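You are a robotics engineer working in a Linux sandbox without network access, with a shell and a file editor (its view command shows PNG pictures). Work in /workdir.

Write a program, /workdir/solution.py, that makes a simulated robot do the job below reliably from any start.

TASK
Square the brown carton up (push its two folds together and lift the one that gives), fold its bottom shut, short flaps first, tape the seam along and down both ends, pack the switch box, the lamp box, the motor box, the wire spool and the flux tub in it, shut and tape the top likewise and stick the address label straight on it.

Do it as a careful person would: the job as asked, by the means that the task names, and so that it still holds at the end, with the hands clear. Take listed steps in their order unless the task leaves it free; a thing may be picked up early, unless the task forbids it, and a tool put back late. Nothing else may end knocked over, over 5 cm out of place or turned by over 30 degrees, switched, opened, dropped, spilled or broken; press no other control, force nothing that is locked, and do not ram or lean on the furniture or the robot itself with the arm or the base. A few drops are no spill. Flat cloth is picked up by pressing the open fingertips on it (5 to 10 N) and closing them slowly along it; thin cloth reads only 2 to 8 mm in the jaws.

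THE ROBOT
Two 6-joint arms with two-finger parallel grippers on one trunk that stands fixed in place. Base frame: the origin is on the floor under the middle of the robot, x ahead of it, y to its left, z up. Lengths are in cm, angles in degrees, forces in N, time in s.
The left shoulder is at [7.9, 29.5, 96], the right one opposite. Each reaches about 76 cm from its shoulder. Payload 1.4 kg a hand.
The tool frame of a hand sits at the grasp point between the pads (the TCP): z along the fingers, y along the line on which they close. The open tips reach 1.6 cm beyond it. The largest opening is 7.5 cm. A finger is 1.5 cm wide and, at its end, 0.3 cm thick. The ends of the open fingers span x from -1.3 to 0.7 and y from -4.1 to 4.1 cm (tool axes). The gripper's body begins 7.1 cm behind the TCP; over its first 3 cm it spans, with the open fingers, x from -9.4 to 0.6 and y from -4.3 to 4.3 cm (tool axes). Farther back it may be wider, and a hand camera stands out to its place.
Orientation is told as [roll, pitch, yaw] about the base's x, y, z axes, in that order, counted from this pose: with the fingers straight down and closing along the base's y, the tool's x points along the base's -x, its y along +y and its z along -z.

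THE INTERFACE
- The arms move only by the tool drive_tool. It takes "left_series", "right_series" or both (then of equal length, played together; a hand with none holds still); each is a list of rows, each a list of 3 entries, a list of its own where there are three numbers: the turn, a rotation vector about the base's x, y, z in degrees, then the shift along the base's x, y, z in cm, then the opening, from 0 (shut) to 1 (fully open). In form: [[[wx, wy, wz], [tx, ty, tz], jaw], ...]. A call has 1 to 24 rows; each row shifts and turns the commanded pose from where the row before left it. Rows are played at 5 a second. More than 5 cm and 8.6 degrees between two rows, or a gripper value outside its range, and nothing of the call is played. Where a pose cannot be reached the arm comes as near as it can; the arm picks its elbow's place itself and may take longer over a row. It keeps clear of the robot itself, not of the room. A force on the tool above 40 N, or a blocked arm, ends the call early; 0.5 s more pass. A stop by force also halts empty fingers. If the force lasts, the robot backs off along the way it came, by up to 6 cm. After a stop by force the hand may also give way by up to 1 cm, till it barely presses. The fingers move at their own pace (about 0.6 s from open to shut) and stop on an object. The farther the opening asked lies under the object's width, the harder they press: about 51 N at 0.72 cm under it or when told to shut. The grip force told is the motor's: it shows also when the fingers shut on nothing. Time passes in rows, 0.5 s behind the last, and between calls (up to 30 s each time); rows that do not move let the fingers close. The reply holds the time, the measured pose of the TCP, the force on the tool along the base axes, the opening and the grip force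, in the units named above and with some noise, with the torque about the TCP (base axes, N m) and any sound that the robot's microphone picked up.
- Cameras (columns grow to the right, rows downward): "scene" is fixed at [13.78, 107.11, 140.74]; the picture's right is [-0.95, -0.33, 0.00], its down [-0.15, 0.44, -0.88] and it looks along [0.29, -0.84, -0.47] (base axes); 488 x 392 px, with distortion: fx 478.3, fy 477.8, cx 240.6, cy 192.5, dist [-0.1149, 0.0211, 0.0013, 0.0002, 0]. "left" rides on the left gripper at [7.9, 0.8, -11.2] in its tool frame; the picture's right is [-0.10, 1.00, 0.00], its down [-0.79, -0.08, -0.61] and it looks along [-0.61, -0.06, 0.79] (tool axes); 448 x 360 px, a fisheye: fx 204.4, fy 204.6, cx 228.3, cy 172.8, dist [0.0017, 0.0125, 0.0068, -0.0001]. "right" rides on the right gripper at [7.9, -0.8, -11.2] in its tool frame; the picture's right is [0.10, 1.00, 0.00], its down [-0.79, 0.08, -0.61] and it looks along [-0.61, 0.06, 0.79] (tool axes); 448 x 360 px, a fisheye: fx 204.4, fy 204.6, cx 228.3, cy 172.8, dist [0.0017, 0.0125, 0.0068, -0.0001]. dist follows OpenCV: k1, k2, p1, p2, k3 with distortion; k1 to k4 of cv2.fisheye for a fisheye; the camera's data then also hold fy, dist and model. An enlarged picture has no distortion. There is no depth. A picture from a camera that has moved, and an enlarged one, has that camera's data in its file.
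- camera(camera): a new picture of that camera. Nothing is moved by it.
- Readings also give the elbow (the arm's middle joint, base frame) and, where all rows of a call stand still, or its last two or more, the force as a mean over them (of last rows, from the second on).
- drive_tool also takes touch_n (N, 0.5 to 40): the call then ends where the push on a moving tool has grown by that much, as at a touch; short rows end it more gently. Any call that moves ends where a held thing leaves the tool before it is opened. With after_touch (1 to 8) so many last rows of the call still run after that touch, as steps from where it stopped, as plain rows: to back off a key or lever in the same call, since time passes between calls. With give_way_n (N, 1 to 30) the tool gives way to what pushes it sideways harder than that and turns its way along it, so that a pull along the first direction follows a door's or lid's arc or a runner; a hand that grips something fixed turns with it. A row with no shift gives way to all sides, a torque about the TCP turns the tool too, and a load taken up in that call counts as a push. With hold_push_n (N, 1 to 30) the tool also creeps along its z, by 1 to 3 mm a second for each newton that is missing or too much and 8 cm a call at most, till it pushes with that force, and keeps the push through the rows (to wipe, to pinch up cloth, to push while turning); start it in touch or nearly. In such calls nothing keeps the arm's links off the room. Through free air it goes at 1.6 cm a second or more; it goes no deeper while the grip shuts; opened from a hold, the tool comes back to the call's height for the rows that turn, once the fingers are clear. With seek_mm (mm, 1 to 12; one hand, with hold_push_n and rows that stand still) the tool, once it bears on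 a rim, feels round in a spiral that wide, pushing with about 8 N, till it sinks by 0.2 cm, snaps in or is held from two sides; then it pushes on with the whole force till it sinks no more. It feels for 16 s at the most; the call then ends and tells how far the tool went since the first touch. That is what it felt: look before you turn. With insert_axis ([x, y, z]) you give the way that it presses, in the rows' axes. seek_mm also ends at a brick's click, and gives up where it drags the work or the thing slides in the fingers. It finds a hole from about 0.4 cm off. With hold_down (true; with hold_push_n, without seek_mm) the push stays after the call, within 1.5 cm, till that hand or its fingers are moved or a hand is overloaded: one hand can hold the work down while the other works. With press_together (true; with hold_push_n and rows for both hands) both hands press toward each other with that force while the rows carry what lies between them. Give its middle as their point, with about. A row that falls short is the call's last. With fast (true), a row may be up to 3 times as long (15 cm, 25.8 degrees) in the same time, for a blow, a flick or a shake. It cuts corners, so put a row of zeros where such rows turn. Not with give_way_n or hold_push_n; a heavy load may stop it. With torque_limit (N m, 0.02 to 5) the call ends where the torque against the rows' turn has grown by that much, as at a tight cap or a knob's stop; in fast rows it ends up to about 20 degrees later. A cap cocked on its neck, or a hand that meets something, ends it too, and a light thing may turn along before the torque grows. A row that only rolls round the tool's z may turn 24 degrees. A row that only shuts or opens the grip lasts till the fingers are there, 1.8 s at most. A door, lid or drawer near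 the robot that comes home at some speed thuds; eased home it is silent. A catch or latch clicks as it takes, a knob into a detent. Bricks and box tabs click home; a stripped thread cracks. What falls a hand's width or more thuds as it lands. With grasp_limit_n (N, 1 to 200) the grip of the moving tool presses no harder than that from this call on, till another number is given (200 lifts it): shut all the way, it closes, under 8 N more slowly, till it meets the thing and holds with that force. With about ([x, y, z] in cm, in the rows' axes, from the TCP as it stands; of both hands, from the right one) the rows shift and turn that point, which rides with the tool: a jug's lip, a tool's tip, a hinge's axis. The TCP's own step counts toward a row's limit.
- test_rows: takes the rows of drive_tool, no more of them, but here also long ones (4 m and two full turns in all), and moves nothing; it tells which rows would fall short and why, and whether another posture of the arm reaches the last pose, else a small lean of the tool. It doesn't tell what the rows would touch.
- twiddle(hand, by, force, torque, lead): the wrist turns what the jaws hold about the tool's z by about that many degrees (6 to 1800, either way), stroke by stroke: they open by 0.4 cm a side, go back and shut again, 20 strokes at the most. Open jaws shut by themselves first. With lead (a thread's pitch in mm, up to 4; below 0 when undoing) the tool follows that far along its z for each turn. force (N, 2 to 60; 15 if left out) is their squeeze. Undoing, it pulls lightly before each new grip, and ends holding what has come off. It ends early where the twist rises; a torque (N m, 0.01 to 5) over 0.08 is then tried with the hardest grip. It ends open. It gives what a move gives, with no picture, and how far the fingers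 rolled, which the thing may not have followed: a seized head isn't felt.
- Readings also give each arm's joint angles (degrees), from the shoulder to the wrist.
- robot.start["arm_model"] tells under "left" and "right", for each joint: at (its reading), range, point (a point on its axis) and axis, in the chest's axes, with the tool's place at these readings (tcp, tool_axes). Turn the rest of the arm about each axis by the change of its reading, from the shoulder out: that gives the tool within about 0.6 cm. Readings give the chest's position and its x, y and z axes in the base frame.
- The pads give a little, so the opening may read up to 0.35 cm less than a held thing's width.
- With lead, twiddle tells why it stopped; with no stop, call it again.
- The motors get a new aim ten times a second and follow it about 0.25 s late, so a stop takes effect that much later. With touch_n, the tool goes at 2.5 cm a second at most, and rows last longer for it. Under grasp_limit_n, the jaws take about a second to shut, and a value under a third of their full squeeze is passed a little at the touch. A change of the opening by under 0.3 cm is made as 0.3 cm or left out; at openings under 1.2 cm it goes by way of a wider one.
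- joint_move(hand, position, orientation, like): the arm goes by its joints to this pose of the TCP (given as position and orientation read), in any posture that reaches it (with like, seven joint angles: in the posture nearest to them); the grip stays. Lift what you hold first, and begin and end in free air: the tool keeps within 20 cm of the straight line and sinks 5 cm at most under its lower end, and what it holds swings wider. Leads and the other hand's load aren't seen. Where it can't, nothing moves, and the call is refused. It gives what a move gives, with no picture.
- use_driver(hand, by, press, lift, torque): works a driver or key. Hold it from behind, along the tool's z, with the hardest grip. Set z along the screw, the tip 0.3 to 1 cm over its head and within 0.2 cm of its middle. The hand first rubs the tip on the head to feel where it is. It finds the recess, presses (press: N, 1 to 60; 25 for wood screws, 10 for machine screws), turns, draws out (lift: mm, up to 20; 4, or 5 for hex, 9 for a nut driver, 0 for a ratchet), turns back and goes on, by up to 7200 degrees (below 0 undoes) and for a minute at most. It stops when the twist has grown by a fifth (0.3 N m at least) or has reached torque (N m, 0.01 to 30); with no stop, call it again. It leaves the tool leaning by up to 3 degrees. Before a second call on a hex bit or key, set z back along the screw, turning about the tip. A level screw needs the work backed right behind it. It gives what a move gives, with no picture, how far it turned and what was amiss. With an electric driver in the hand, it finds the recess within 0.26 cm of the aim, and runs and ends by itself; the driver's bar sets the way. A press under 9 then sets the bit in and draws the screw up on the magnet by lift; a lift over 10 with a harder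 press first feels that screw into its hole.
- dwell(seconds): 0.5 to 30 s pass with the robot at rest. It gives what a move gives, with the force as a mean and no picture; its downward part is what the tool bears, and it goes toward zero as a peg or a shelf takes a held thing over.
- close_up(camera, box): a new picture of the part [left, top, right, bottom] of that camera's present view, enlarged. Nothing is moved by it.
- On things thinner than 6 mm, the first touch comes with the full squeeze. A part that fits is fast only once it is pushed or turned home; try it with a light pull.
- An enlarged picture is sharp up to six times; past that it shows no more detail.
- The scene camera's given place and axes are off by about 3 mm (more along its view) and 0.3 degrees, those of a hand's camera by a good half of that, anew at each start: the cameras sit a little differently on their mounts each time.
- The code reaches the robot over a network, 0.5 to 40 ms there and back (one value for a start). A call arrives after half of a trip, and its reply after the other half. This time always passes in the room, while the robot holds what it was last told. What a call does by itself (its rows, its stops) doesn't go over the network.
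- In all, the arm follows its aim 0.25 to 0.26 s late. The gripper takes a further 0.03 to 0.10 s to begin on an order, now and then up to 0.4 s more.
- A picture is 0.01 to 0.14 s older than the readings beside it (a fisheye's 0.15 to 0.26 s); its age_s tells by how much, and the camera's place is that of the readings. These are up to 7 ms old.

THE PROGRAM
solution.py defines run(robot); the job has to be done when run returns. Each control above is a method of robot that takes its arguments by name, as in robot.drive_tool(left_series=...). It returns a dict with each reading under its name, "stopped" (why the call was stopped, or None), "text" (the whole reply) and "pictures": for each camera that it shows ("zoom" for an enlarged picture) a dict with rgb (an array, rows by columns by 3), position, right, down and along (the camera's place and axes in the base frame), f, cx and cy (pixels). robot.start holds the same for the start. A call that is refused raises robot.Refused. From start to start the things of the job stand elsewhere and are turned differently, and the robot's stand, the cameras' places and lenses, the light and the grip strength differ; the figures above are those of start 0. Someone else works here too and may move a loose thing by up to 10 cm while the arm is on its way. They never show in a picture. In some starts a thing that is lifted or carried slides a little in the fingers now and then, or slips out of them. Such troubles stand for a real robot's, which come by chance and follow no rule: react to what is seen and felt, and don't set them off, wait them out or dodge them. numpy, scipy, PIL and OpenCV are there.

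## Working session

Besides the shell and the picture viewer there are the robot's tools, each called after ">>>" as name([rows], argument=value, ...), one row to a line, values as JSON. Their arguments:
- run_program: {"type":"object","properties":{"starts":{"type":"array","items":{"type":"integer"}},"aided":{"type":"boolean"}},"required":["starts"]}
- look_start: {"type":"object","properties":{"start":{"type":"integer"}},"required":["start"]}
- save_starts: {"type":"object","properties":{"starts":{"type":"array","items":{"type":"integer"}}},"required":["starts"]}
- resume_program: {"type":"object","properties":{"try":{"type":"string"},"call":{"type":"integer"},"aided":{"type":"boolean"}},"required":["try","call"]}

Start 0 reads:
time_s: 0.0
left_position: [32.3, 22.83, 95.62]
left_orientation: [0.3, 0.0, 0.2]
left_contact_force: [-0.4, 0.5, -0.2]
left_wrist_torque: [-0.06, 0.0, 0.02]
left_width: 7.5
left_gripper_force: 0.1
left_joint angles: [13.3, 9.7, 0.0, 99.5, 70.9, 90.3, 13.4]
left_elbow: [12.31, 28.49, 122.01]
right_position: [26.7, -6.42, 99.24]
right_orientation: [0.3, -0.5, 0.1]
right_contact_force: [0.0, -0.1, 0.3]
right_wrist_torque: [-0.03, 0.01, 0.0]
right_width: 7.5
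right_gripper_force: 0.0
right_joint angles: [43.3, 15.5, 0.0, 84.1, 79.9, 90.2, 43.2]
right_elbow: [12.61, -23.8, 121.39]
chest position: [0.0, 0.0, 96.0]
chest axes: [[1.0, 0.0004, 0.0], [-0.0004, 1.0, 0.0], [0.0, 0.0, 1.0]]
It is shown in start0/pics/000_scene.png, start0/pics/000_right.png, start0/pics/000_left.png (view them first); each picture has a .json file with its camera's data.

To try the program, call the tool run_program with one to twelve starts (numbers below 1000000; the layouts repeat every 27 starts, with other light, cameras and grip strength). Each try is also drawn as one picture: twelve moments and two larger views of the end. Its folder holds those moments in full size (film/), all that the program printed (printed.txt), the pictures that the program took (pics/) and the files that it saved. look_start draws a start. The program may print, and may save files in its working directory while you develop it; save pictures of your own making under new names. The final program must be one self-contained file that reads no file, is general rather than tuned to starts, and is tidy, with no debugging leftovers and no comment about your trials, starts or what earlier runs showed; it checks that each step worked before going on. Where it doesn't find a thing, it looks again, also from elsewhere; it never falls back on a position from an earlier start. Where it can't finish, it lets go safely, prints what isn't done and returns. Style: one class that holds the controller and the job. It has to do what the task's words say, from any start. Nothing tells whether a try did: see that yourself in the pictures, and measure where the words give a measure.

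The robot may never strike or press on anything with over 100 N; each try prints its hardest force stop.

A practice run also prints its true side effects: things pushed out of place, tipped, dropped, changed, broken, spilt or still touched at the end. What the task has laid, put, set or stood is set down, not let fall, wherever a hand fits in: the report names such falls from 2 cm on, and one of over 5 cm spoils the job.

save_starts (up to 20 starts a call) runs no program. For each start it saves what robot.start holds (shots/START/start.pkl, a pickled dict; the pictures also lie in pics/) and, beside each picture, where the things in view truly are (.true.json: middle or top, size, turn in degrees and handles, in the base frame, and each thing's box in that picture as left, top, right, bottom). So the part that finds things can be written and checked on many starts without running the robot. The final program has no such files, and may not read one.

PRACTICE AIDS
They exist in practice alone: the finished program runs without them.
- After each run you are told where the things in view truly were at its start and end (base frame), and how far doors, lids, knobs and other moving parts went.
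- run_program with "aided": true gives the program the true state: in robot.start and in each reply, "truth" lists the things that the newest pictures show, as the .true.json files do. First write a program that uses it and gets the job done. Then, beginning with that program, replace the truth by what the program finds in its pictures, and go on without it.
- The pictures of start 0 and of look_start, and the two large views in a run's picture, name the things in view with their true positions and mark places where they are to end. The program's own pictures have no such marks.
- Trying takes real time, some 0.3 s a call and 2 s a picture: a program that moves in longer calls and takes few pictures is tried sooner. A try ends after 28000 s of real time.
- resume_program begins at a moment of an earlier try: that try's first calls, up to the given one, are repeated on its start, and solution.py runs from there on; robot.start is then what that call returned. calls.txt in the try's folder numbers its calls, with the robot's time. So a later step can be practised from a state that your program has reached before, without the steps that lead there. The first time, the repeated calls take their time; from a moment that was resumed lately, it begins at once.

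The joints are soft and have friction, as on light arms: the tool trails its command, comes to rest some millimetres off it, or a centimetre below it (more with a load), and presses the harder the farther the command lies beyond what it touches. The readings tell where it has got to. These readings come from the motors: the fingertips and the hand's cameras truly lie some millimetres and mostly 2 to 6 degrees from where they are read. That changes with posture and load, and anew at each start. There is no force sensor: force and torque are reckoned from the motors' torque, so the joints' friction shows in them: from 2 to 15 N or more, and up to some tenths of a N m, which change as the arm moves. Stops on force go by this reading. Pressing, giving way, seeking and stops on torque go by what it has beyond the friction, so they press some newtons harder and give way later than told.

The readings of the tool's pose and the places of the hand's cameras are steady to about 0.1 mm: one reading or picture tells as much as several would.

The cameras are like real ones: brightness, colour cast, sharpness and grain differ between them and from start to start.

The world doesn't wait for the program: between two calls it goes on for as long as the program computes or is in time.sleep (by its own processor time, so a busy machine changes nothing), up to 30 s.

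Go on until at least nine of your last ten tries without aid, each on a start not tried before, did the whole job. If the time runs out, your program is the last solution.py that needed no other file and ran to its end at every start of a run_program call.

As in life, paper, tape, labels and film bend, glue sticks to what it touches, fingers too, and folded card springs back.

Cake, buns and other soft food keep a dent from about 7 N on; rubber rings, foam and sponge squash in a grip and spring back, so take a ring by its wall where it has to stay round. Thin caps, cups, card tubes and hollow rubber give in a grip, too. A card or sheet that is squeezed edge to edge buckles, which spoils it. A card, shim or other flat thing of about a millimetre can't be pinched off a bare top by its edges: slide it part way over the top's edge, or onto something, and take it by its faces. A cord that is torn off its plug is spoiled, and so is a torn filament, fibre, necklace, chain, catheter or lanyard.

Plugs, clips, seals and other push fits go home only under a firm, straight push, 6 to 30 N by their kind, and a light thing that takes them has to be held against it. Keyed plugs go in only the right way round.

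```bash
cd /workdir; ls -laR . | head -50; cat start0/pics/*.json; nproc; free -g; python3 -V
```

```text
.:
total 16
drwxr-xr-x  4 agent agent 4096 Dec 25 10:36 .
drwxr-xr-x 22 root  root  4096 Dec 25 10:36 ..
drwxr-xr-x  2 agent agent 4096 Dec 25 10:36 pics
drwxr-xr-x  3 agent agent 4096 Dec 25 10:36 start0

./pics:
total 8
drwxr-xr-x 2 agent agent 4096 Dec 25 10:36 .
drwxr-xr-x 4 agent agent 4096 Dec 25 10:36 ..

./start0:
total 12
drwxr-xr-x 3 agent agent 4096 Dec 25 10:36 .
drwxr-xr-x 4 agent agent 4096 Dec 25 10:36 ..
drwxr-xr-x 2 agent agent 4096 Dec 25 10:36 pics

./start0/pics:
total 796
drwxr-xr-x 2 agent agent   4096 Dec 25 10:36 .
drwxr-xr-x 3 agent agent   4096 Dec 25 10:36 ..
-rw-r--r-- 1 agent agent    271 Jan  1  1970 000_left.json
-rw-r--r-- 1 agent agent 264094 Jan  1  1970 000_left.png
-rw-r--r-- 1 agent agent    271 Jan  1  1970 000_right.json
-rw-r--r-- 1 agent agent 212036 Jan  1  1970 000_right.png
-rw-r--r-- 1 agent agent    275 Jan  1  1970 000_scene.json
-rw-r--r-- 1 agent agent 312284 Jan  1  1970 000_scene.png
{"position": [24.41, 23.39, 106.9], "right": [0.0951, 0.9955, 0.0044], "down": [0.7871, -0.0779, 0.6119], "along": [0.6095, -0.0549, -0.791], "f": 204.4, "cx": 228.3, "cy": 172.8, "fy": 204.6, "dist": [0.0017, 0.0125, 0.0068, -0.0001], "model": "fisheye", "age_s": 0.214}{"position": [18.64, -7.28, 110.35], "right": [-0.0997, 0.995, 0.0032], "down": [0.7811, 0.0763, 0.6197], "along": [0.6164, 0.0643, -0.7848], "f": 204.4, "cx": 228.3, "cy": 172.8, "fy": 204.6, "dist": [0.0017, 0.0125, 0.0068, -0.0001], "model": "fisheye", "age_s": 0.174}{"position": [13.78, 107.11, 140.74], "right": [-0.9453, -0.3262, 0.0], "down": [-0.1521, 0.4408, -0.8846], "along": [0.2886, -0.8362, -0.4663], "f": 478.3, "cx": 240.6, "cy": 192.5, "fy": 477.8, "dist":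 [-0.1149, 0.0211, 0.0013, 0.0002, 0], "model": "radial", "age_s": 0.04}2
               total        used        free      shared  buff/cache   available
Mem:               3           0           3           0           0           3
Swap:              0           0           0
Python 3.13.15
```

View /workdir/start0/pics/000_scene.png

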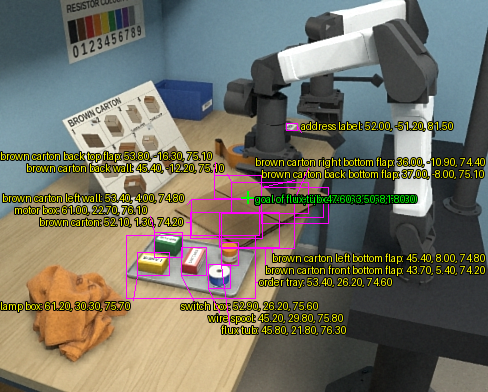

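View /workdir/start0/pics/000_left.png

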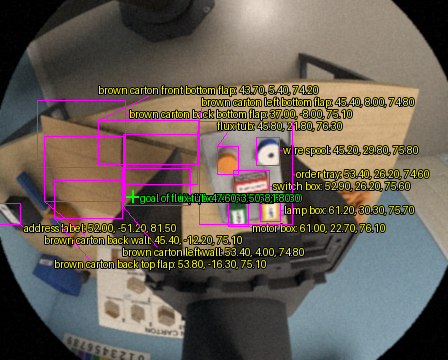

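View /workdir/start0/pics/000_right.png

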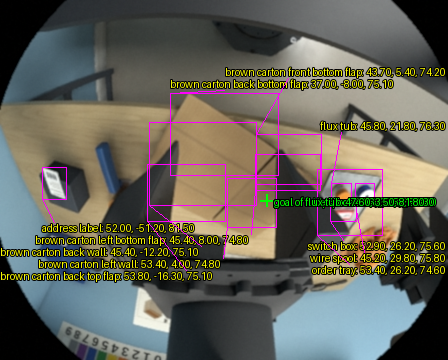

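>>> save_starts(starts=[0,1,2,3,4,5,6,7,8,9,10,11,12,13,14,15,16,17,18,19])

```text
shots/0: start.pkl, pics/000_scene.true.json, pics/000_right.true.json, pics/000_left.true.json
shots/1: start.pkl, pics/000_scene.true.json, pics/000_right.true.json, pics/000_left.true.json
shots/2: start.pkl, pics/000_scene.true.json, pics/000_right.true.json, pics/000_left.true.json
shots/3: start.pkl, pics/000_scene.true.json, pics/000_right.true.json, pics/000_left.true.json
shots/4: start.pkl, pics/000_scene.true.json, pics/000_right.true.json, pics/000_left.true.json
shots/5: start.pkl, pics/000_scene.true.json, pics/000_right.true.json, pics/000_left.true.json
shots/6: start.pkl, pics/000_scene.true.json, pics/000_right.true.json, pics/000_left.true.json
shots/7: start.pkl, pics/000_scene.true.json, pics/000_right.true.json, pics/000_left.true.json
shots/8: start.pkl, pics/000_scene.true.json, pics/000_right.true.json, pics/000_left.true.json
shots/9: start.pkl, pics/000_scene.true.json, pics/000_right.true.json, pics/000_left.true.json
shots/10: start.pkl, pics/000_scene.true.json, pics/000_right.true.json, pics/000_left.true.json
shots/11: start.pkl, pics/000_scene.true.json, pics/000_right.true.json, pics/000_left.true.json
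shots/12: start.pkl, pics/000_scene.true.json, pics/000_right.true.json, pics/000_left.true.json
shots/13: start.pkl, pics/000_scene.true.json, pics/000_right.true.json, pics/000_left.true.json
shots/14: start.pkl, pics/000_scene.true.json, pics/000_right.true.json, pics/000_left.true.json
shots/15: start.pkl, pics/000_scene.true.json, pics/000_right.true.json, pics/000_left.true.json
shots/16: start.pkl, pics/000_scene.true.json, pics/000_right.true.json, pics/000_left.true.json
shots/17: start.pkl, pics/000_scene.true.json, pics/000_right.true.json, pics/000_left.true.json
shots/18: start.pkl, pics/000_scene.true.json, pics/000_right.true.json, pics/000_left.true.json
shots/19: start.pkl, pics/000_scene.true.json, pics/000_right.true.json, pics/000_left.true.json
```

>>> save_starts(starts=[20,21,22,23,24,25,26])

```text
shots/20: start.pkl, pics/000_scene.true.json, pics/000_right.true.json, pics/000_left.true.json
shots/21: start.pkl, pics/000_scene.true.json, pics/000_right.true.json, pics/000_left.true.json
shots/22: start.pkl, pics/000_scene.true.json, pics/000_right.true.json, pics/000_left.true.json
shots/23: start.pkl, pics/000_scene.true.json, pics/000_right.true.json, pics/000_left.true.json
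shots/24: start.pkl, pics/000_scene.true.json, pics/000_right.true.json, pics/000_left.true.json
shots/25: start.pkl, pics/000_scene.true.json, pics/000_right.true.json, pics/000_left.true.json
shots/26: start.pkl, pics/000_scene.true.json, pics/000_right.true.json, pics/000_left.true.json
```

```bash
cd /workdir; ls shots/0 shots/0/pics; cat shots/0/pics/000_scene.true.json; echo; python3 -c "
import pickle
d=pickle.load(open('shots/0/start.pkl','rb'))
for k,v in d.items():
    if k=='pictures':
        for c,p in v.items(): print(c,{a:(b.shape if hasattr(b,'shape') else b) for a,b in p.items()})
    else: print(k,repr(v))
"
```

```text
shots/0:
pics
start.pkl

shots/0/pics:
000_left.json
000_left.png
000_left.true.json
000_right.json
000_right.png
000_right.true.json
000_scene.json
000_scene.png
000_scene.true.json
{"time_s": 0.0, "things": [{"name": "brown carton", "centre": [52.1, 1.3, 74.2], "size": [21.0, 11.1, 0.4], "yaw": -116.0, "tilt": 0, "foot_top_z": [74.0, 74.3], "box": [190, 212, 262, 238]}, {"name": "switch box", "centre": [52.9, 26.2, 75.6], "size": [7.0, 3.6, 2.4], "yaw": -85.0, "tilt": 0, "foot_top_z": [74.4, 76.8], "box": [181, 247, 206, 275]}, {"name": "brown carton inside", "top": [47.6, 3.5, 81.8], "size": [19.8, 13.8], "yaw": -116.0}, {"name": "lamp box", "centre": [61.2, 30.3, 75.7], "size": [6.0, 3.8, 2.6], "yaw": 4.0, "tilt": 0, "foot_top_z": [74.4, 77.0], "box": [137, 252, 169, 275]}, {"name": "motor box", "centre": [61.0, 22.7, 76.1], "size": [5.6, 4.0, 3.4], "yaw": -1.0, "tilt": 0, "foot_top_z": [74.4, 77.8], "box": [154, 232, 182, 257]}, {"name": "wire spool", "centre": [45.2, 29.8, 75.8], "size": [4.6, 4.4, 2.8], "yaw": 92.0, "tilt": 0, "foot_top_z": [74.4, 77.2], "box": [208, 264, 230, 288]}, {"name": "flux tub", "centre": [45.8, 21.8, 76.3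], "size": [3.8, 3.8, 3.8], "yaw": -88.0, "tilt": 0, "foot_top_z": [74.4, 78.2], "box": [221, 242, 238, 265]}, {"name": "address label", "centre": [52.0, -51.2, 81.5], "size": [5.6, 9.0, 0.0], "yaw": -97.0, "tilt": 0, "foot_top_z": [81.4, 81.6], "box": [286, 123, 297, 130]}, {"name": "brown carton back bottom flap", "centre": [37.0, -8.0, 75.1], "handles": [[32.8, -9.7, 75.1]], "moves": "turns", "axis": [-0.44, -0.9, 0.0], "pivot": [40.4, -9.7, 75.1], "now": 0.0, "shut_open": [90.0, 0.0], "box": [261, 187, 328, 223]}, {"name": "brown carton right bottom flap", "centre": [36.0, -10.9, 74.4], "handles": [[34.4, -7.4, 74.4]], "moves": "turns", "axis": [0.44, 0.9, -0.03], "pivot": [39.4, -12.6, 74.4], "now": -0.0, "shut_open": [90.0, 0.0], "box": [294, 199, 323, 217]}, {"name": "brown carton left bottom flap", "centre": [45.4, 8.0, 74.8], "handles": [[41.6, 7.1, 74.9]], "moves": "turns", "axis": [-0.44, -0.9, 0.03], "pivot": [48.8, 6.3, 74.8], "now": 0.0, "shut_open": [90.0, 0.0], "box": [219, 212, 279, 247]}, {"name": "brown carton front bottom flap", "centre": [43.7, 5.4, 74.2], "handles": [[42.5, 9.8, 74.2]], "moves": "turns", "axis": [0.44, 0.9, 0.0], "pivot": [47.1, 3.7, 74.2], "now": 0.0, "shut_open": [90.0, 0.0], "box": [221, 213, 294, 248]}, {"name": "order tray", "centre": [53.4, 26.2, 74.6], "size": [17.0, 26.0, 1.2], "yaw": -88.0, "tilt": 0, "foot_top_z": [74.0, 75.2], "box": [126, 235, 255, 298]}, {"name": "brown carton back wall", "centre": [45.4, -12.2, 75.1], "moves": "turns", "axis": [-0.9, 0.44, 0.0], "pivot": [40.7, -21.6, 74.9], "now": 178.0, "shut_open": [90.0, 0.0], "box": [231, 182, 308, 213]}, {"name": "brown carton left wall", "centre": [53.4, 4.0, 74.8], "moves": "turns", "axis": [-0.9, 0.44, 0.0], "pivot": [50.1, -2.8, 74.9], "now": 2.0, "shut_open":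 [90.0, 0.0], "box": [191, 199, 259, 235]}, {"name": "brown carton back top flap", "centre": [53.8, -16.3, 75.1], "handles": [[56.5, -17.7, 75.1]], "moves": "turns", "axis": [0.44, 0.9, 0.0], "pivot": [50.4, -14.6, 75.1], "now": 0.0, "shut_open": [90.0, 0.0], "box": [214, 175, 261, 198]}]}
stopped None
text 'time_s: 0.0\nleft_position: [32.3, 22.83, 95.62]\nleft_orientation: [0.3, 0.0, 0.2]\nleft_contact_force: [-0.4, 0.5, -0.2]\nleft_wrist_torque: [-0.06, 0.0, 0.02]\nleft_width: 7.5\nleft_gripper_force: 0.1\nleft_joint angles: [13.3, 9.7, 0.0, 99.5, 70.9, 90.3, 13.4]\nleft_elbow: [12.31, 28.49, 122.01]\nright_position: [26.7, -6.42, 99.24]\nright_orientation: [0.3, -0.5, 0.1]\nright_contact_force: [0.0, -0.1, 0.3]\nright_wrist_torque: [-0.03, 0.01, 0.0]\nright_width: 7.5\nright_gripper_force: 0.0\nright_joint angles: [43.3, 15.5, 0.0, 84.1, 79.9, 90.2, 43.2]\nright_elbow: [12.61, -23.8, 121.39]\nchest position: [0.0, 0.0, 96.0]\nchest axes: [[1.0, 0.0004, 0.0], [-0.0004, 1.0, 0.0], [0.0, 0.0, 1.0]]'
time_s 0.0
left_position [32.3, 22.83, 95.62]
left_orientation [0.3, 0.0, 0.2]
left_contact_force [-0.4, 0.5, -0.2]
left_wrist_torque [-0.06, 0.0, 0.02]
left_width 7.5
left_gripper_force 0.1
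left_joint angles [13.3, 9.7, 0.0, 99.5, 70.9, 90.3, 13.4]
left_elbow [12.31, 28.49, 122.01]
right_position [26.7, -6.42, 99.24]
right_orientation [0.3, -0.5, 0.1]
right_contact_force [0.0, -0.1, 0.3]
right_wrist_torque [-0.03, 0.01, 0.0]
right_width 7.5
right_gripper_force 0.0
right_joint angles [43.3, 15.5, 0.0, 84.1, 79.9, 90.2, 43.2]
right_elbow [12.61, -23.8, 121.39]
chest position [0.0, 0.0, 96.0]
chest axes [[1.0, 0.0004, 0.0], [-0.0004, 1.0, 0.0], [0.0, 0.0, 1.0]]
scene {'position': (3,), 'right': (3,), 'down': (3,), 'along': (3,), 'f': 478.3, 'cx': 240.6, 'cy': 192.5, 'fy': 477.8, 'dist': (5,), 'model': 'radial', 'age_s': 0.04, 'rgb': (392, 488, 3)}
right {'position': (3,), 'right': (3,), 'down': (3,), 'along': (3,), 'f': 204.4, 'cx': 228.3, 'cy': 172.8, 'fy': 204.6, 'dist': (4,), 'model': 'fisheye', 'age_s': 0.174, 'rgb': (360, 448, 3)}
left {'position': (3,), 'right': (3,), 'down': (3,), 'along': (3,), 'f': 204.4, 'cx': 228.3, 'cy': 172.8, 'fy': 204.6, 'dist': (4,), 'model': 'fisheye', 'age_s': 0.214, 'rgb': (360, 448, 3)}
arm_model {'left': {'at': [13.28, 9.69, 0.0, 99.45, 70.91, 90.26, 13.41], 'range': [[-148.0, 173.0], [-88.0, 118.0], [0.0, 0.0], [2.0, 175.0], [-88.0, 88.0], [2.0, 178.0], [-118.0, 118.0]], 'point': [[6.0, 30.0, -4.09], [7.95, 29.54, 0.0], [7.95, 29.54, 0.0], [12.27, 28.52, 26.02], [36.71, 22.75, 23.66], [40.55, 21.84, 16.25], [36.71, 22.77, 12.73]], 'axis': [[0.0, 0.0, -1.0], [0.2297, 0.9733, 0.0], [0.0, 0.0, 0.0], [0.2297, 0.9733, 0.0], [0.2297, 0.9733, 0.0], [0.9733, -0.2297, -0.0009], [-0.0001, -0.0047, 1.0]], 'slides': [False, False, False, False, False, False, False], 'tcp': [32.31, 22.82, -0.37], 'tool_axes': [[-1.0, -0.0023, -0.0002], [-0.0023, 1.0, 0.0047], [0.0001, 0.0047, -1.0]]}, 'right': {'at': [43.29, 15.45, 0.0, 84.08, 79.9, 90.15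, 43.17], 'range': [[-148.0, 173.0], [-88.0, 118.0], [0.0, 0.0], [2.0, 175.0], [-88.0, 88.0], [2.0, 178.0], [-118.0, 118.0]], 'point': [[6.0, -30.0, -4.09], [7.45, -28.63, 0.0], [7.45, -28.63, 0.0], [12.57, -23.8, 25.45], [30.88, -6.55, 27.31], [33.81, -3.8, 19.95], [30.97, -6.49, 16.38]], 'axis': [[0.0, 0.0, 1.0], [-0.6857, 0.7279, 0.0], [0.0, 0.0, 0.0], [-0.6857, 0.7279, 0.0], [-0.6857, 0.7279, 0.0], [-0.7278, -0.6857, -0.01], [0.0091, 0.0049, -0.9999]], 'slides': [False, False, False, False, False, False, False], 'tcp': [26.69, -6.43, 3.24], 'tool_axes': [[-1.0, -0.0021, -0.0091], [-0.0022, 1.0, 0.0049], [0.0091, 0.0049, -0.9999]]}}
```

```bash
cd /workdir; python3 -c "
import json
for s in range(27):
    th={}
    for c in ['scene','left','right']:
        for t in json.load(open(f'shots/{s}/pics/000_{c}.true.json'))['things']: th[t['name']]=t
    print('---',s)
    for n,t in th.items():
        if 'flap' in n or 'wall' in n: continue
        print('  ',n,t.get('centre',t.get('top')),t.get('size'),t.get('yaw'))
" | head -150
python3 -c "
from PIL import Image
ims=[Image.open(f'/workdir/shots/{s}/pics/000_scene.png') for s in range(12)]
W,H=ims[0].size
m=Image.new('RGB',(W*4,H*3))
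for i,im in enumerate(ims): m.paste(im,((i%4)*W,(i//4)*H))
m.save('/workdir/m.png')
"
```

```text
--- 0
   brown carton [52.1, 1.3, 74.2] [21.0, 11.1, 0.4] -116.0
   switch box [52.9, 26.2, 75.6] [7.0, 3.6, 2.4] -85.0
   brown carton inside [47.6, 3.5, 81.8] [19.8, 13.8] -116.0
   lamp box [61.2, 30.3, 75.7] [6.0, 3.8, 2.6] 4.0
   motor box [61.0, 22.7, 76.1] [5.6, 4.0, 3.4] -1.0
   wire spool [45.2, 29.8, 75.8] [4.6, 4.4, 2.8] 92.0
   flux tub [45.8, 21.8, 76.3] [3.8, 3.8, 3.8] -88.0
   address label [52.0, -51.2, 81.5] [5.6, 9.0, 0.0] -97.0
   order tray [53.4, 26.2, 74.6] [17.0, 26.0, 1.2] -88.0
--- 1
   brown carton [52.3, 15.6, 74.2] [21.0, 11.1, 0.4] -91.0
   switch box [48.6, 40.3, 75.6] [7.0, 3.6, 2.4] -82.0
   brown carton inside [47.3, 15.6, 81.8] [19.8, 13.8] -91.0
   lamp box [56.7, 44.7, 75.7] [6.0, 3.8, 2.6] 7.0
   motor box [56.8, 37.1, 76.1] [5.6, 4.0, 3.4] 2.0
   wire spool [40.8, 43.7, 75.8] [4.6, 4.4, 2.8] 95.0
   flux tub [41.6, 35.7, 76.3] [3.8, 3.8, 3.8] -85.0
   address label [60.3, -36.1, 81.5] [5.6, 9.0, 0.0] -87.0
   order tray [49.1, 40.3, 74.6] [17.0, 26.0, 1.2] -85.0
   blue tape gun [51.7, -18.1, 76.9] [30.7, 12.5, 5.8] 11.0
--- 2
   brown carton [46.4, 21.2, 74.2] [21.0, 11.1, 0.4] -77.0
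   switch box [41.8, 46.7, 75.6] [7.0, 3.6, 2.4] 110.0
   brown carton inside [41.6, 20.1, 81.8] [19.8, 13.8] -77.0
   lamp box [34.8, 40.6, 75.7] [6.0, 3.8, 2.6] -161.0
   motor box [33.0, 48.0, 76.1] [5.6, 4.0, 3.4] -166.0
   wire spool [50.1, 45.1, 75.8] [4.6, 4.4, 2.8] -73.0
   flux tub [47.6, 52.7, 76.3] [3.8, 3.8, 3.8] 107.0
   address label [49.0, -30.8, 81.5] [5.6, 9.0, 0.0] -85.0
   order tray [41.3, 46.6, 74.6] [17.0, 26.0, 1.2] 107.0
   blue tape gun [47.9, -14.2, 76.9] [30.7, 12.5, 5.8] 0.0
--- 3
   brown carton [50.7, 14.8, 74.2] [21.0, 11.1, 0.4] -77.0
   switch box [49.1, 40.6, 75.6] [7.0, 3.6, 2.4] -85.0
   brown carton inside [45.9, 13.7, 81.8] [19.8, 13.8] -77.0
   lamp box [57.4, 44.7, 75.7] [6.0, 3.8, 2.6] 4.0
   motor box [57.2, 37.1, 76.1] [5.6, 4.0, 3.4] -1.0
   wire spool [41.4, 44.4, 75.8] [4.6, 4.4, 2.8] 92.0
   flux tub [41.9, 36.4, 76.3] [3.8, 3.8, 3.8] -88.0
   address label [48.9, -37.3, 81.5] [5.6, 9.0, 0.0] -108.0
   blue tape gun [48.5, -19.4, 76.9] [30.7, 12.5, 5.8] 13.0
--- 4
   brown carton [43.4, 7.3, 74.2] [21.0, 11.1, 0.4] -98.0
   switch box [41.4, 31.9, 75.6] [7.0, 3.6, 2.4] -86.0
   brown carton inside [38.5, 8.0, 81.8] [19.8, 13.8] -98.0
   lamp box [49.9, 35.8, 75.7] [6.0, 3.8, 2.6] 3.0
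   motor box [49.4, 28.2, 76.1] [5.6, 4.0, 3.4] -2.0
   wire spool [33.9, 35.8, 75.8] [4.6, 4.4, 2.8] 91.0
   flux tub [34.1, 27.8, 76.3] [3.8, 3.8, 3.8] -89.0
   address label [46.7, -44.9, 81.5] [5.6, 9.0, 0.0] -87.0
--- 5
   brown carton [40.9, 3.3, 74.2] [21.0, 11.1, 0.4] 8.0
   switch box [43.6, 30.4, 75.6] [7.0, 3.6, 2.4] -84.0
   brown carton inside [41.5, -1.6, 81.8] [19.8, 13.8] 8.0
   lamp box [51.9, 34.6, 75.7] [6.0, 3.8, 2.6] 5.0
   motor box [51.7, 27.0, 76.1] [5.6, 4.0, 3.4] 0.0
   wire spool [35.9, 34.1, 75.8] [4.6, 4.4, 2.8] 93.0
   flux tub [36.5, 26.1, 76.3] [3.8, 3.8, 3.8] -87.0
   address label [49.4, -48.6, 81.5] [5.6, 9.0, 0.0] -75.0
   orange t-shirt [58.9, 54.7, 77.1] None None
--- 6
   brown carton [50.3, 11.3, 74.2] [21.0, 11.1, 0.4] -59.0
   switch box [48.7, 37.1, 75.6] [7.0, 3.6, 2.4] -95.0
   brown carton inside [46.0, 8.8, 81.8] [19.8, 13.8] -59.0
   lamp box [57.7, 39.6, 75.7] [6.0, 3.8, 2.6] -6.0
   motor box [56.0, 32.1, 76.1] [5.6, 4.0, 3.4] -11.0
   wire spool [41.9, 42.1, 75.8] [4.6, 4.4, 2.8] 82.0
   flux tub [40.9, 34.2, 76.3] [3.8, 3.8, 3.8] -98.0
   address label [47.1, -41.5, 81.5] [5.6, 9.0, 0.0] -119.0
   order tray [49.2, 37.0, 74.6] [17.0, 26.0, 1.2] -98.0
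   blue tape gun [52.1, -26.4, 76.9] [30.7, 12.5, 5.8] 1.0
--- 7
   brown carton [39.2, 3.6, 74.2] [21.0, 11.1, 0.4] -106.0
   switch box [38.2, 25.8, 75.6] [7.0, 3.6, 2.4] -87.0
   brown carton inside [34.4, 5.0, 81.8] [19.8, 13.8] -106.0
   lamp box [46.7, 29.6, 75.7] [6.0, 3.8, 2.6] 2.0
   motor box [46.2, 22.0, 76.1] [5.6, 4.0, 3.4] -3.0
   wire spool [30.7, 29.9, 75.8] [4.6, 4.4, 2.8] 90.0
   flux tub [30.9, 21.9, 76.3] [3.8, 3.8, 3.8] -90.0
   address label [48.1, -51.5, 81.5] [5.6, 9.0, 0.0] -92.0
--- 8
   brown carton [40.2, 18.9, 74.2] [21.0, 11.1, 0.4] -78.0
   switch box [39.0, 41.3, 75.6] [7.0, 3.6, 2.4] -87.0
   brown carton inside [35.4, 17.9, 81.8] [19.8, 13.8] -78.0
   lamp box [47.5, 45.1, 75.7] [6.0, 3.8, 2.6] 2.0
   motor box [47.0, 37.5, 76.1] [5.6, 4.0, 3.4] -3.0
   wire spool [31.5, 45.3, 75.8] [4.6, 4.4, 2.8] 90.0
   flux tub [31.7, 37.3, 76.3] [3.8, 3.8, 3.8] -90.0
   address label [40.6, -37.5, 81.5] [5.6, 9.0, 0.0] -69.0
   order tray [39.5, 41.3, 74.6] [17.0, 26.0, 1.2] -90.0
   blue tape gun [38.0, -14.3, 76.9] [30.7, 12.5, 5.8] -4.0
--- 9
   brown carton [52.2, 11.0, 74.2] [21.0, 11.1, 0.4] -93.0
   switch box [54.5, 35.5, 75.6] [7.0, 3.6, 2.4] -87.0
   brown carton inside [47.2, 11.3, 81.8] [19.8, 13.8] -93.0
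   lamp box [63.0, 39.3, 75.7] [6.0, 3.8, 2.6] 2.0
   motor box [62.5, 31.7, 76.1] [5.6, 4.0, 3.4] -3.0
   wire spool [47.0, 39.5, 75.8] [4.6, 4.4, 2.8] 90.0
   flux tub [47.2, 31.5, 76.3] [3.8, 3.8, 3.8] -90.0
   address label [54.4, -43.1, 81.5] [5.6, 9.0, 0.0] -57.0
   blue tape gun [54.9, -21.8, 76.9] [30.7, 12.5, 5.8] -3.0
--- 10
   brown carton [53.0, 18.3, 74.2] [21.0, 11.1, 0.4] -102.0
   switch box [49.5, 40.9, 75.6] [7.0, 3.6, 2.4] -85.0
   brown carton inside [48.2, 19.3, 81.8] [19.8, 13.8] -102.0
   lamp box [57.9, 44.9, 75.7] [6.0, 3.8, 2.6] 4.0
   motor box [57.6, 37.3, 76.1] [5.6, 4.0, 3.4] -1.0
   wire spool [41.9, 44.7, 75.8] [4.6, 4.4, 2.8] 92.0
   flux tub [42.3, 36.7, 76.3] [3.8, 3.8, 3.8] -88.0
   address label [57.9, -36.4, 81.5] [5.6, 9.0, 0.0] -71.0
   blue tape gun [53.5, -16.4, 76.9] [30.7, 12.5, 5.8] 8.0
--- 11
   brown carton [52.1, 18.1, 74.2] [21.0, 11.1, 0.4] -100.0
   switch box [48.9, 41.2, 75.6] [7.0, 3.6, 2.4] -84.0
   brown carton inside [47.2, 19.0, 81.8] [19.8, 13.8] -100.0
   lamp box [57.2, 45.5, 75.7] [6.0, 3.8, 2.6] 5.0
   motor box [57.1, 37.8, 76.1] [5.6, 4.0, 3.4] 0.0
   wire spool [41.2, 44.8, 75.8] [4.6, 4.4, 2.8] 93.0
   flux tub [41.8, 36.9, 76.3] [3.8, 3.8, 3.8] -87.0
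   address label [50.0, -39.2, 81.5] [5.6, 9.0, 0.0] -68.0
   blue tape gun [52.7, -15.5, 76.9] [30.7, 12.5, 5.8] 5.0
--- 12
   brown carton [48.1, 15.9, 74.2] [21.0, 11.1, 0.4] -91.0
   switch box [49.5, 40.5, 75.6] [7.0, 3.6, 2.4] -87.0
   brown carton inside [43.2, 15.9, 81.8] [19.8, 13.8] -91.0
   lamp box [58.0, 44.3, 75.7] [6.0, 3.8, 2.6] 2.0
   motor box [57.5, 36.7, 76.1] [5.6, 4.0, 3.4] -3.0
   wire spool [42.0, 44.5, 75.8] [4.6, 4.4, 2.8] 90.0
   flux tub [42.2, 36.5, 76.3] [3.8, 3.8, 3.8] -90.0
   address label [57.8, -33.7, 81.5] [5.6, 9.0, 0.0] -87.0
   order tray [50.0, 40.5, 74.6] [17.0, 26.0, 1.2] -90.0
   blue tape gun [48.9, -16.9, 76.9] [30.7, 12.5, 5.8] 1.0
--- 13
   brown carton [54.3, 24.0, 74.2] [21.0, 11.1, 0.4] -96.0
   switch box [53.8, 46.5, 75.6] [7.0, 3.6, 2.4] -89.0
   brown carton inside [49.4, 24.6, 81.8] [19.8, 13.8] -96.0
   lamp box [62.4, 50.0, 75.7] [6.0, 3.8, 2.6] 0.0
   motor box [61.7, 42.4, 76.1] [5.6, 4.0, 3.4] -5.0
   wire spool [46.4, 50.8, 75.8] [4.6, 4.4, 2.8] 88.0
   flux tub [46.4, 42.8, 76.3] [3.8, 3.8, 3.8] -92.0
   address label [54.1, -31.6, 81.5] [5.6, 9.0, 0.0] -70.0
   blue tape gun [52.5, -12.0, 76.9] [30.7, 12.5, 5.8] 8.0
--- 14
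   brown carton [41.3, 12.8, 74.2] [21.0, 11.1, 0.4] -93.0
   switch box [39.5, 35.5, 75.6] [7.0, 3.6, 2.4] -87.0
   brown carton inside [36.3, 13.0, 81.8] [19.8, 13.8] -93.0
   lamp box [48.0, 39.3, 75.7] [6.0, 3.8, 2.6] 2.0
   motor box [47.5, 31.7, 76.1] [5.6, 4.0, 3.4] -3.0
   wire spool [32.0, 39.5, 75.8] [4.6, 4.4, 2.8] 90.0Exception ignored on flushing sys.stdout:
BrokenPipeError: [Errno 32] Broken pipe
```

View /workdir/m.png

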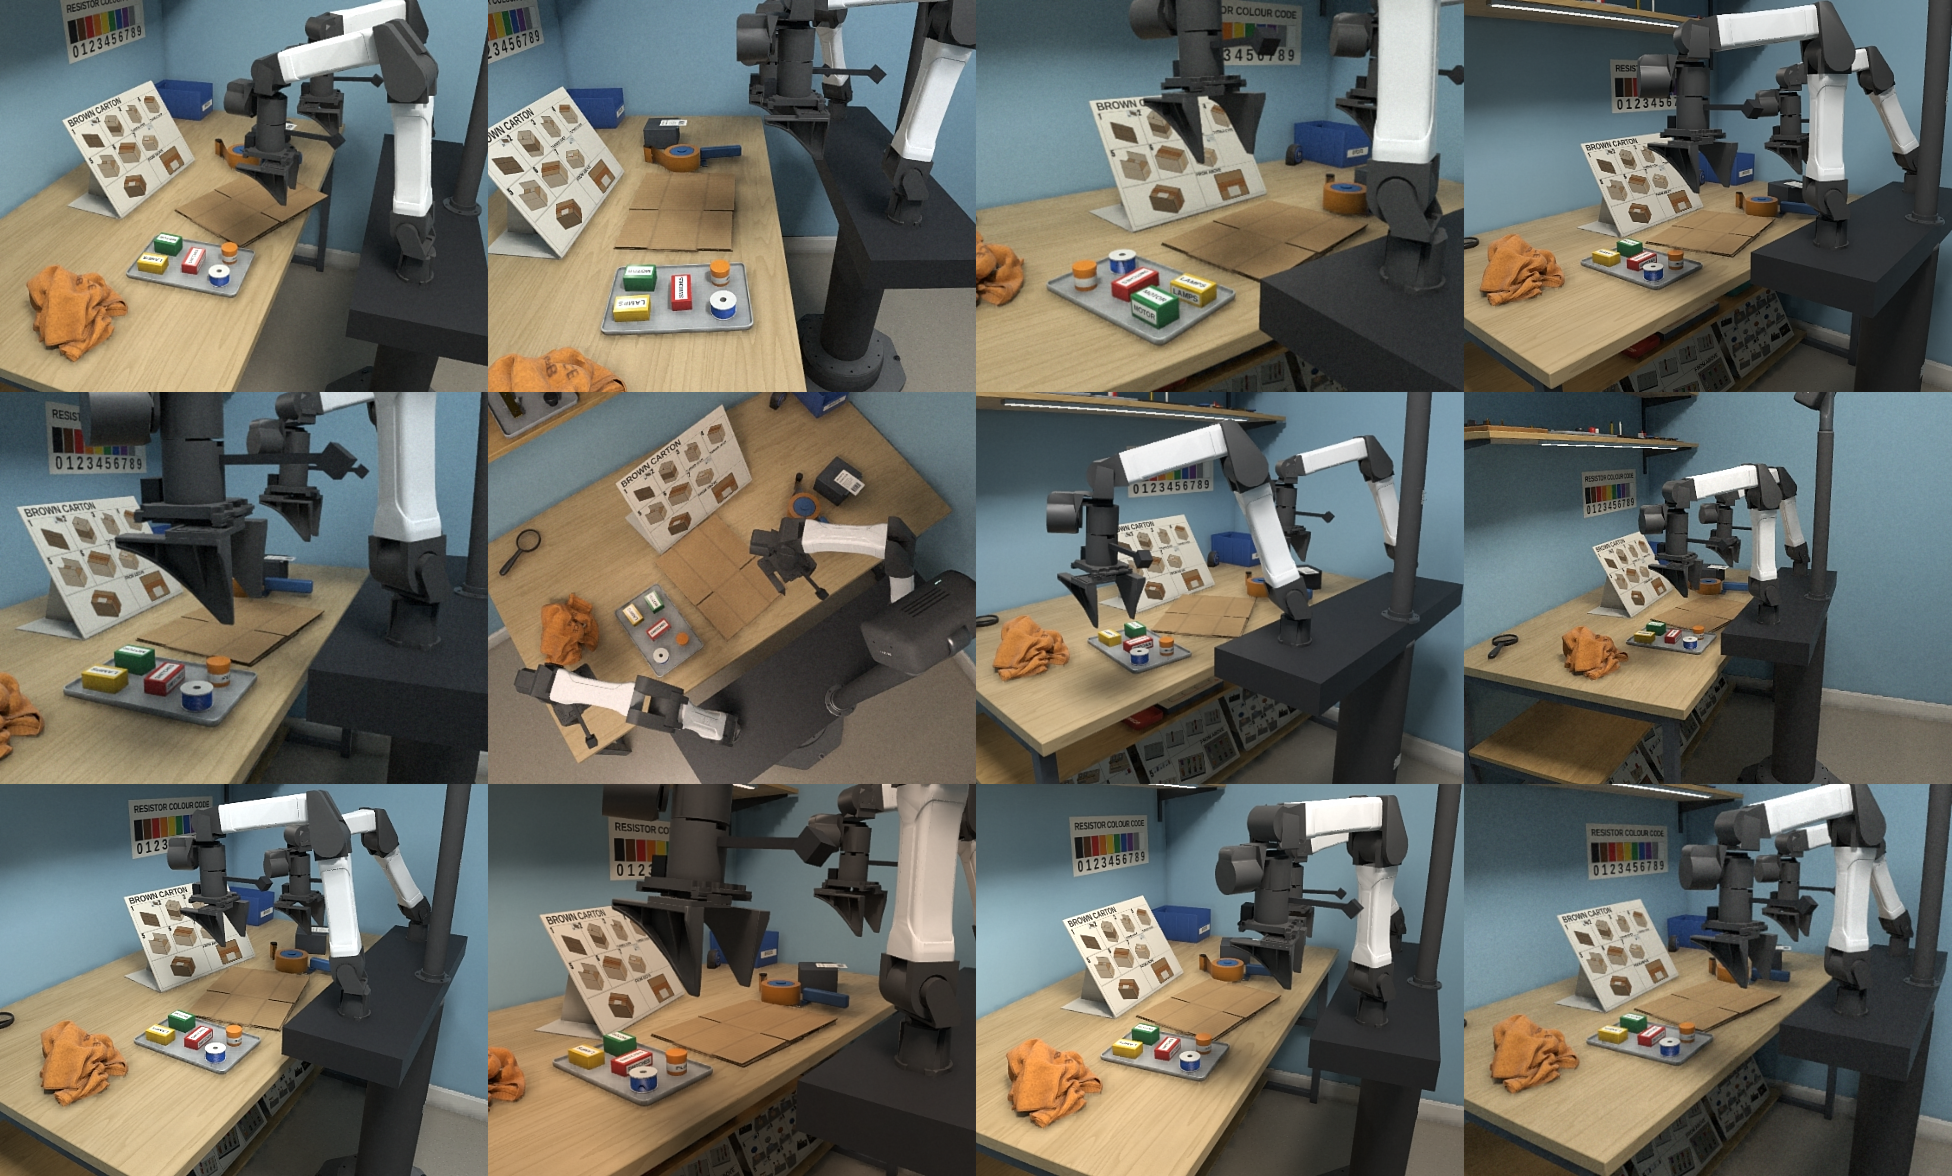

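```bash
cd /workdir; cat > lay.py <<'E'
import json,pickle
allnames=set()
for s in range(27):
    th={}
    for c in ['scene','left','right']:
        for t in json.load(open(f'shots/{s}/pics/000_{c}.true.json'))['things']: th[t['name']]=t
    allnames|=set(th)
    d=pickle.load(open(f'shots/{s}/start.pkl','rb'))
    def f(n):
        t=th.get(n)
        if not t: return '-'.ljust(18)
        return ('%.0f,%.0f/%.0f'%(t['centre'][0],t['centre'][1],t['yaw'])).ljust(14)
    print(s,'C',f('brown carton'),'G',f('blue tape gun'),'L',f('address label'),'S',f('switch box'),'cam',d['pictures']['scene']['position'].round(0),int(d['pictures']['scene']['f']),'LH',[round(x) for x in d['left_position']],'RH',[round(x) for x in d['right_position']])
print(allnames)
E
python3 lay.py; cat shots/1/pics/000_scene.true.json
```

```text
0 C 52,1/-116      G -                  L 52,-51/-97     S 53,26/-85      cam [ 14. 107. 141.] 478 LH [32, 23, 96] RH [27, -6, 99]
1 C 52,16/-91      G 52,-18/11      L 60,-36/-87     S 49,40/-82      cam [ 39.  94. 127.] 396 LH [25, 30, 101] RH [27, 1, 96]
2 C 46,21/-77      G 48,-14/0       L 49,-31/-85     S 42,47/110      cam [-20.  74. 109.] 478 LH [27, 41, 99] RH [27, 4, 96]
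3 C 51,15/-77      G 48,-19/13      L 49,-37/-108    S 49,41/-85      cam [-31. 115. 117.] 478 LH [18, 53, 101] RH [27, 0, 96]
4 C 43,7/-98       G -                  L 47,-45/-87     S 41,32/-86      cam [  5.  91. 107.] 478 LH [20, 52, 96] RH [27, -2, 96]
5 C 41,3/8         G -                  L 49,-49/-75     S 44,30/-84      cam [ -0.  34. 218.] 478 LH [28, 57, 96] RH [27, -6, 96]
6 C 50,11/-59      G 52,-26/1       L 47,-42/-119    S 49,37/-95      cam [-43. 109. 122.] 478 LH [24, 60, 96] RH [27, -2, 96]
7 C 39,4/-106      G -                  L 48,-52/-92     S 38,26/-87      cam [-22. 161. 132.] 478 LH [22, 50, 100] RH [27, -6, 96]
8 C 40,19/-78      G 38,-14/-4      L 41,-38/-69     S 39,41/-87      cam [-21. 120. 131.] 478 LH [33, 36, 101] RH [27, 3, 96]
9 C 52,11/-93      G 55,-22/-3      L 54,-43/-57     S 54,36/-87      cam [ -9.  88. 109.] 478 LH [20, 52, 99] RH [27, -2, 99]
10 C 53,18/-102     G 54,-16/8       L 58,-36/-71     S 50,41/-85      cam [  0. 128. 128.] 478 LH [18, 53, 102] RH [27, 0, 96]
11 C 52,18/-100     G 53,-16/5       L 50,-39/-68     S 49,41/-84      cam [-15. 125. 120.] 478 LH [17, 54, 98] RH [27, 1, 96]
12 C 48,16/-91      G 49,-17/1       L 58,-34/-87     S 50,40/-87      cam [ -1. 116. 138.] 478 LH [29, 34, 98] RH [27, 1, 96]
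13 C 54,24/-96      G 52,-12/8       L 54,-32/-70     S 54,46/-89      cam [ 11. 129. 140.] 478 LH [16, 54, 99] RH [27, 5, 98]
14 C 41,13/-93      G 40,-22/0       L 42,-44/-65     S 40,36/-87      cam [-31. 106. 136.] 478 LH [31, 34, 96] RH [31, -37, 95]
15 C 53,16/-87      G 53,-16/4       L 52,-38/-73     S 43,42/174      cam [  9.  90. 125.] 478 LH [29, 36, 99] RH [27, -2, 96]
16 C -                  G 50,-27/2       L 55,-42/-103    S 48,36/-81      cam [-132.  109.  179.] 478 LH [20, 52, 100] RH [27, 0, 96]
17 C 40,13/-90      G 40,-21/4       L 45,-40/-118    S 40,36/-87      cam [-35. 149. 127.] 478 LH [29, 38, 96] RH [27, 2, 96]
18 C 53,15/-100     G -                  L 57,-41/-101    S 53,36/-87      cam [  7.  78. 122.] 478 LH [32, 31, 96] RH [27, -1, 96]
19 C -                  G 42,-16/0       L 48,-33/-90     S 44,40/-87      cam [ 25.   0. 179.] 407 LH [34, 42, 96] RH [27, 2, 96]
20 C 42,6/-92       G -                  L 44,-46/-113    S 44,30/-87      cam [-10.  88. 111.] 478 LH [26, 59, 96] RH [27, -5, 96]
21 C 53,24/-74      G 48,-11/7       L 55,-30/-109    S 43,50/2        cam [ 21. 106. 120.] 446 LH [19, 63, 96] RH [27, 3, 96]
22 C 52,16/-88      G 55,-18/7       L 64,-36/-100    S 54,40/-87      cam [  3.  85. 105.] 474 LH [28, 34, 102] RH [27, 0, 96]
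23 C 48,24/-90      G 52,-11/17      L 60,-30/-123    S 50,46/-87      cam [ 30. 110. 117.] 478 LH [19, 62, 96] RH [27, 4, 96]
24 C 53,18/-95      G 49,-19/1       L 61,-37/-85     S 48,42/-91      cam [-19.  88. 113.] 478 LH [21, 62, 96] RH [27, 2, 96]
25 C 47,22/-90      G 48,-11/4       L 48,-34/-64     S 46,45/-73      cam [-46. 100. 143.] 478 LH [19, 63, 96] RH [27, 1, 96]
26 C 53,13/-100     G 50,-22/14      L 59,-40/-93     S 46,37/-82      cam [ 25. 108. 109.] 441 LH [23, 60, 96] RH [27, -3, 96]
{'brown carton left bottom flap', 'brown carton inside', 'brown carton back bottom flap', 'order tray', 'wire spool', 'address label', 'brown carton left top flap', 'orange t-shirt', 'brown carton right bottom flap', 'switch box', 'lamp box', 'motor box', 'brown carton back wall', 'brown carton front top flap', 'brown carton', 'brown carton left wall', 'blue tape gun', 'flux tub', 'brown carton front bottom flap', 'label feeder', 'brown carton back top flap'}
{"time_s": 0.0, "things": [{"name": "brown carton", "centre": [52.3, 15.6, 74.2], "size": [21.0, 11.1, 0.4], "yaw": -91.0, "tilt": 0, "foot_top_z": [74.0, 74.3], "box": [159, 248, 211, 252]}, {"name": "switch box", "centre": [48.6, 40.3, 75.6], "size": [7.0, 3.6, 2.4], "yaw": -82.0, "tilt": 0, "foot_top_z": [74.4, 76.8], "box": [183, 274, 205, 311]}, {"name": "brown carton inside", "top": [47.3, 15.6, 81.8], "size": [19.8, 13.8], "yaw": -91.0}, {"name": "lamp box", "centre": [56.7, 44.7, 75.7], "size": [6.0, 3.8, 2.6], "yaw": 7.0, "tilt": 0, "foot_top_z": [74.4, 77.0], "box": [125, 295, 163, 323]}, {"name": "motor box", "centre": [56.8, 37.1, 76.1], "size": [5.6, 4.0, 3.4], "yaw": 2.0, "tilt": 0, "foot_top_z": [74.4, 77.8], "box": [134, 264, 169, 292]}, {"name": "wire spool", "centre": [40.8, 43.7, 75.8], "size": [4.6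, 4.4, 2.8], "yaw": 95.0, "tilt": 0, "foot_top_z": [74.4, 77.2], "box": [222, 290, 249, 321]}, {"name": "flux tub", "centre": [41.6, 35.7, 76.3], "size": [3.8, 3.8, 3.8], "yaw": -85.0, "tilt": 0, "foot_top_z": [74.4, 78.2], "box": [222, 260, 241, 287]}, {"name": "address label", "centre": [60.3, -36.1, 81.5], "size": [5.6, 9.0, 0.0], "yaw": -87.0, "tilt": 0, "foot_top_z": [81.4, 81.6], "box": [172, 120, 199, 126]}, {"name": "brown carton back bottom flap", "centre": [42.8, 0.7, 75.1], "handles": [[39.7, -2.7, 75.1]], "moves": "turns", "axis": [-0.01, -1.0, 0.0], "pivot": [46.6, 0.6, 75.1], "now": 0.0, "shut_open": [90.0, 0.0], "box": [215, 173, 247, 211]}, {"name": "brown carton front bottom flap", "centre": [42.9, 15.7, 74.2], "handles": [[40.0, 19.1, 74.2]], "moves": "turns", "axis": [0.01, 1.0, 0.0], "pivot": [46.7, 15.6, 74.2], "now": 0.0, "shut_open": [90.0, 0.0], "box": [210, 211, 246, 252]}, {"name": "brown carton left bottom flap", "centre": [43.3, 18.7, 74.8], "handles": [[40.3, 16.3, 74.9]], "moves": "turns", "axis": [-0.01, -1.0, 0.03], "pivot": [47.1, 18.6, 74.8], "now": 0.0, "shut_open": [90.0, 0.0], "box": [208, 211, 244, 250]}, {"name": "brown carton back wall", "centre": [52.1, 0.6, 75.1], "moves": "turns", "axis": [-1.0, 0.01, 0.0], "pivot": [52.0, -9.9, 74.9], "now": 178.0, "shut_open": [90.0, 0.0], "box": [171, 172, 221, 211]}, {"name": "brown carton left wall", "centre": [52.3, 18.6, 74.8], "moves": "turns", "axis": [-1.0, 0.01, 0.0], "pivot": [52.2, 11.1, 74.9], "now": 2.0, "shut_open": [90.0, 0.0], "box": [160, 210, 214, 250]}, {"name": "order tray", "centre": [49.1, 40.3, 74.6], "size": [17.0, 26.0, 1.2], "yaw": -85.0, "tilt": 0, "foot_top_z": [74.0, 75.2], "box": [111, 262, 265, 337]}, {"name": "blue tape gun", "centre": [51.7, -18.1, 76.9], "size":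 [30.7, 12.5, 5.8], "yaw": 11.0, "tilt": 0, "foot_top_z": [74.0, 79.8], "handles": [[42.9, -21.7, 76.9]], "box": [155, 144, 254, 172]}, {"name": "brown carton back top flap", "centre": [61.5, 0.5, 75.1], "handles": [[64.5, 0.5, 75.1]], "moves": "turns", "axis": [0.01, 1.0, 0.0], "pivot": [57.7, 0.5, 75.1], "now": 0.0, "shut_open": [90.0, 0.0], "box": [141, 172, 183, 210]}]}
```

>>> look_start(start=1)

```text
time_s: 0.0
left_position: [25.05, 30.44, 101.29]
left_orientation: [0.2, 0.2, -0.2]
left_contact_force: [-0.2, 0.0, 0.4]
left_wrist_torque: [-0.02, 0.03, 0.0]
left_width: 7.49
left_gripper_force: 0.0
left_joint angles: [-0.9, -7.7, 0.0, 104.3, 83.5, 90.2, -1.1]
left_elbow: [4.5, 29.99, 122.2]
right_position: [27.12, 0.56, 95.6]
right_orientation: [-0.5, 0.4, 0.1]
right_contact_force: [0.2, 0.1, 0.8]
right_wrist_torque: [0.0, -0.01, 0.02]
right_width: 7.49
right_gripper_force: 0.1
right_joint angles: [50.1, 29.2, 0.0, 73.3, 78.2, 90.0, 50.0]
right_elbow: [15.51, -18.62, 118.98]
chest position: [0.0, 0.0, 96.02]
chest axes: [[1.0, 0.0, 0.0], [0.0, 1.0, 0.0], [0.0, 0.0, 1.0]]
pictures: runs/003_start1/pics/000_scene.png, runs/003_start1/pics/000_right.png, runs/003_start1/pics/000_left.png
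```

```bash
cd /workdir; cat > solution.py <<'E'
import os, numpy as np
def run(robot):
    print(os.getcwd(), os.listdir('.'), os.path.exists('/workdir/lay.py'))
    print([m for m in dir(robot) if not m.startswith('_')])
    for t in robot.start.get('truth',[]): print(t)
    r=robot.close_up(camera='scene', box=[0,80,145,270])
    r=robot.close_up(camera='scene', box=[145,100,265,185])
    print(r['text'])
    print({k:v for k,v in r['pictures']['zoom'].items() if k!='rgb'}, r['pictures']['zoom']['rgb'].shape)
    r=robot.close_up(camera='scene', box=[110,160,270,270])
E
```

```text
(no output)
```

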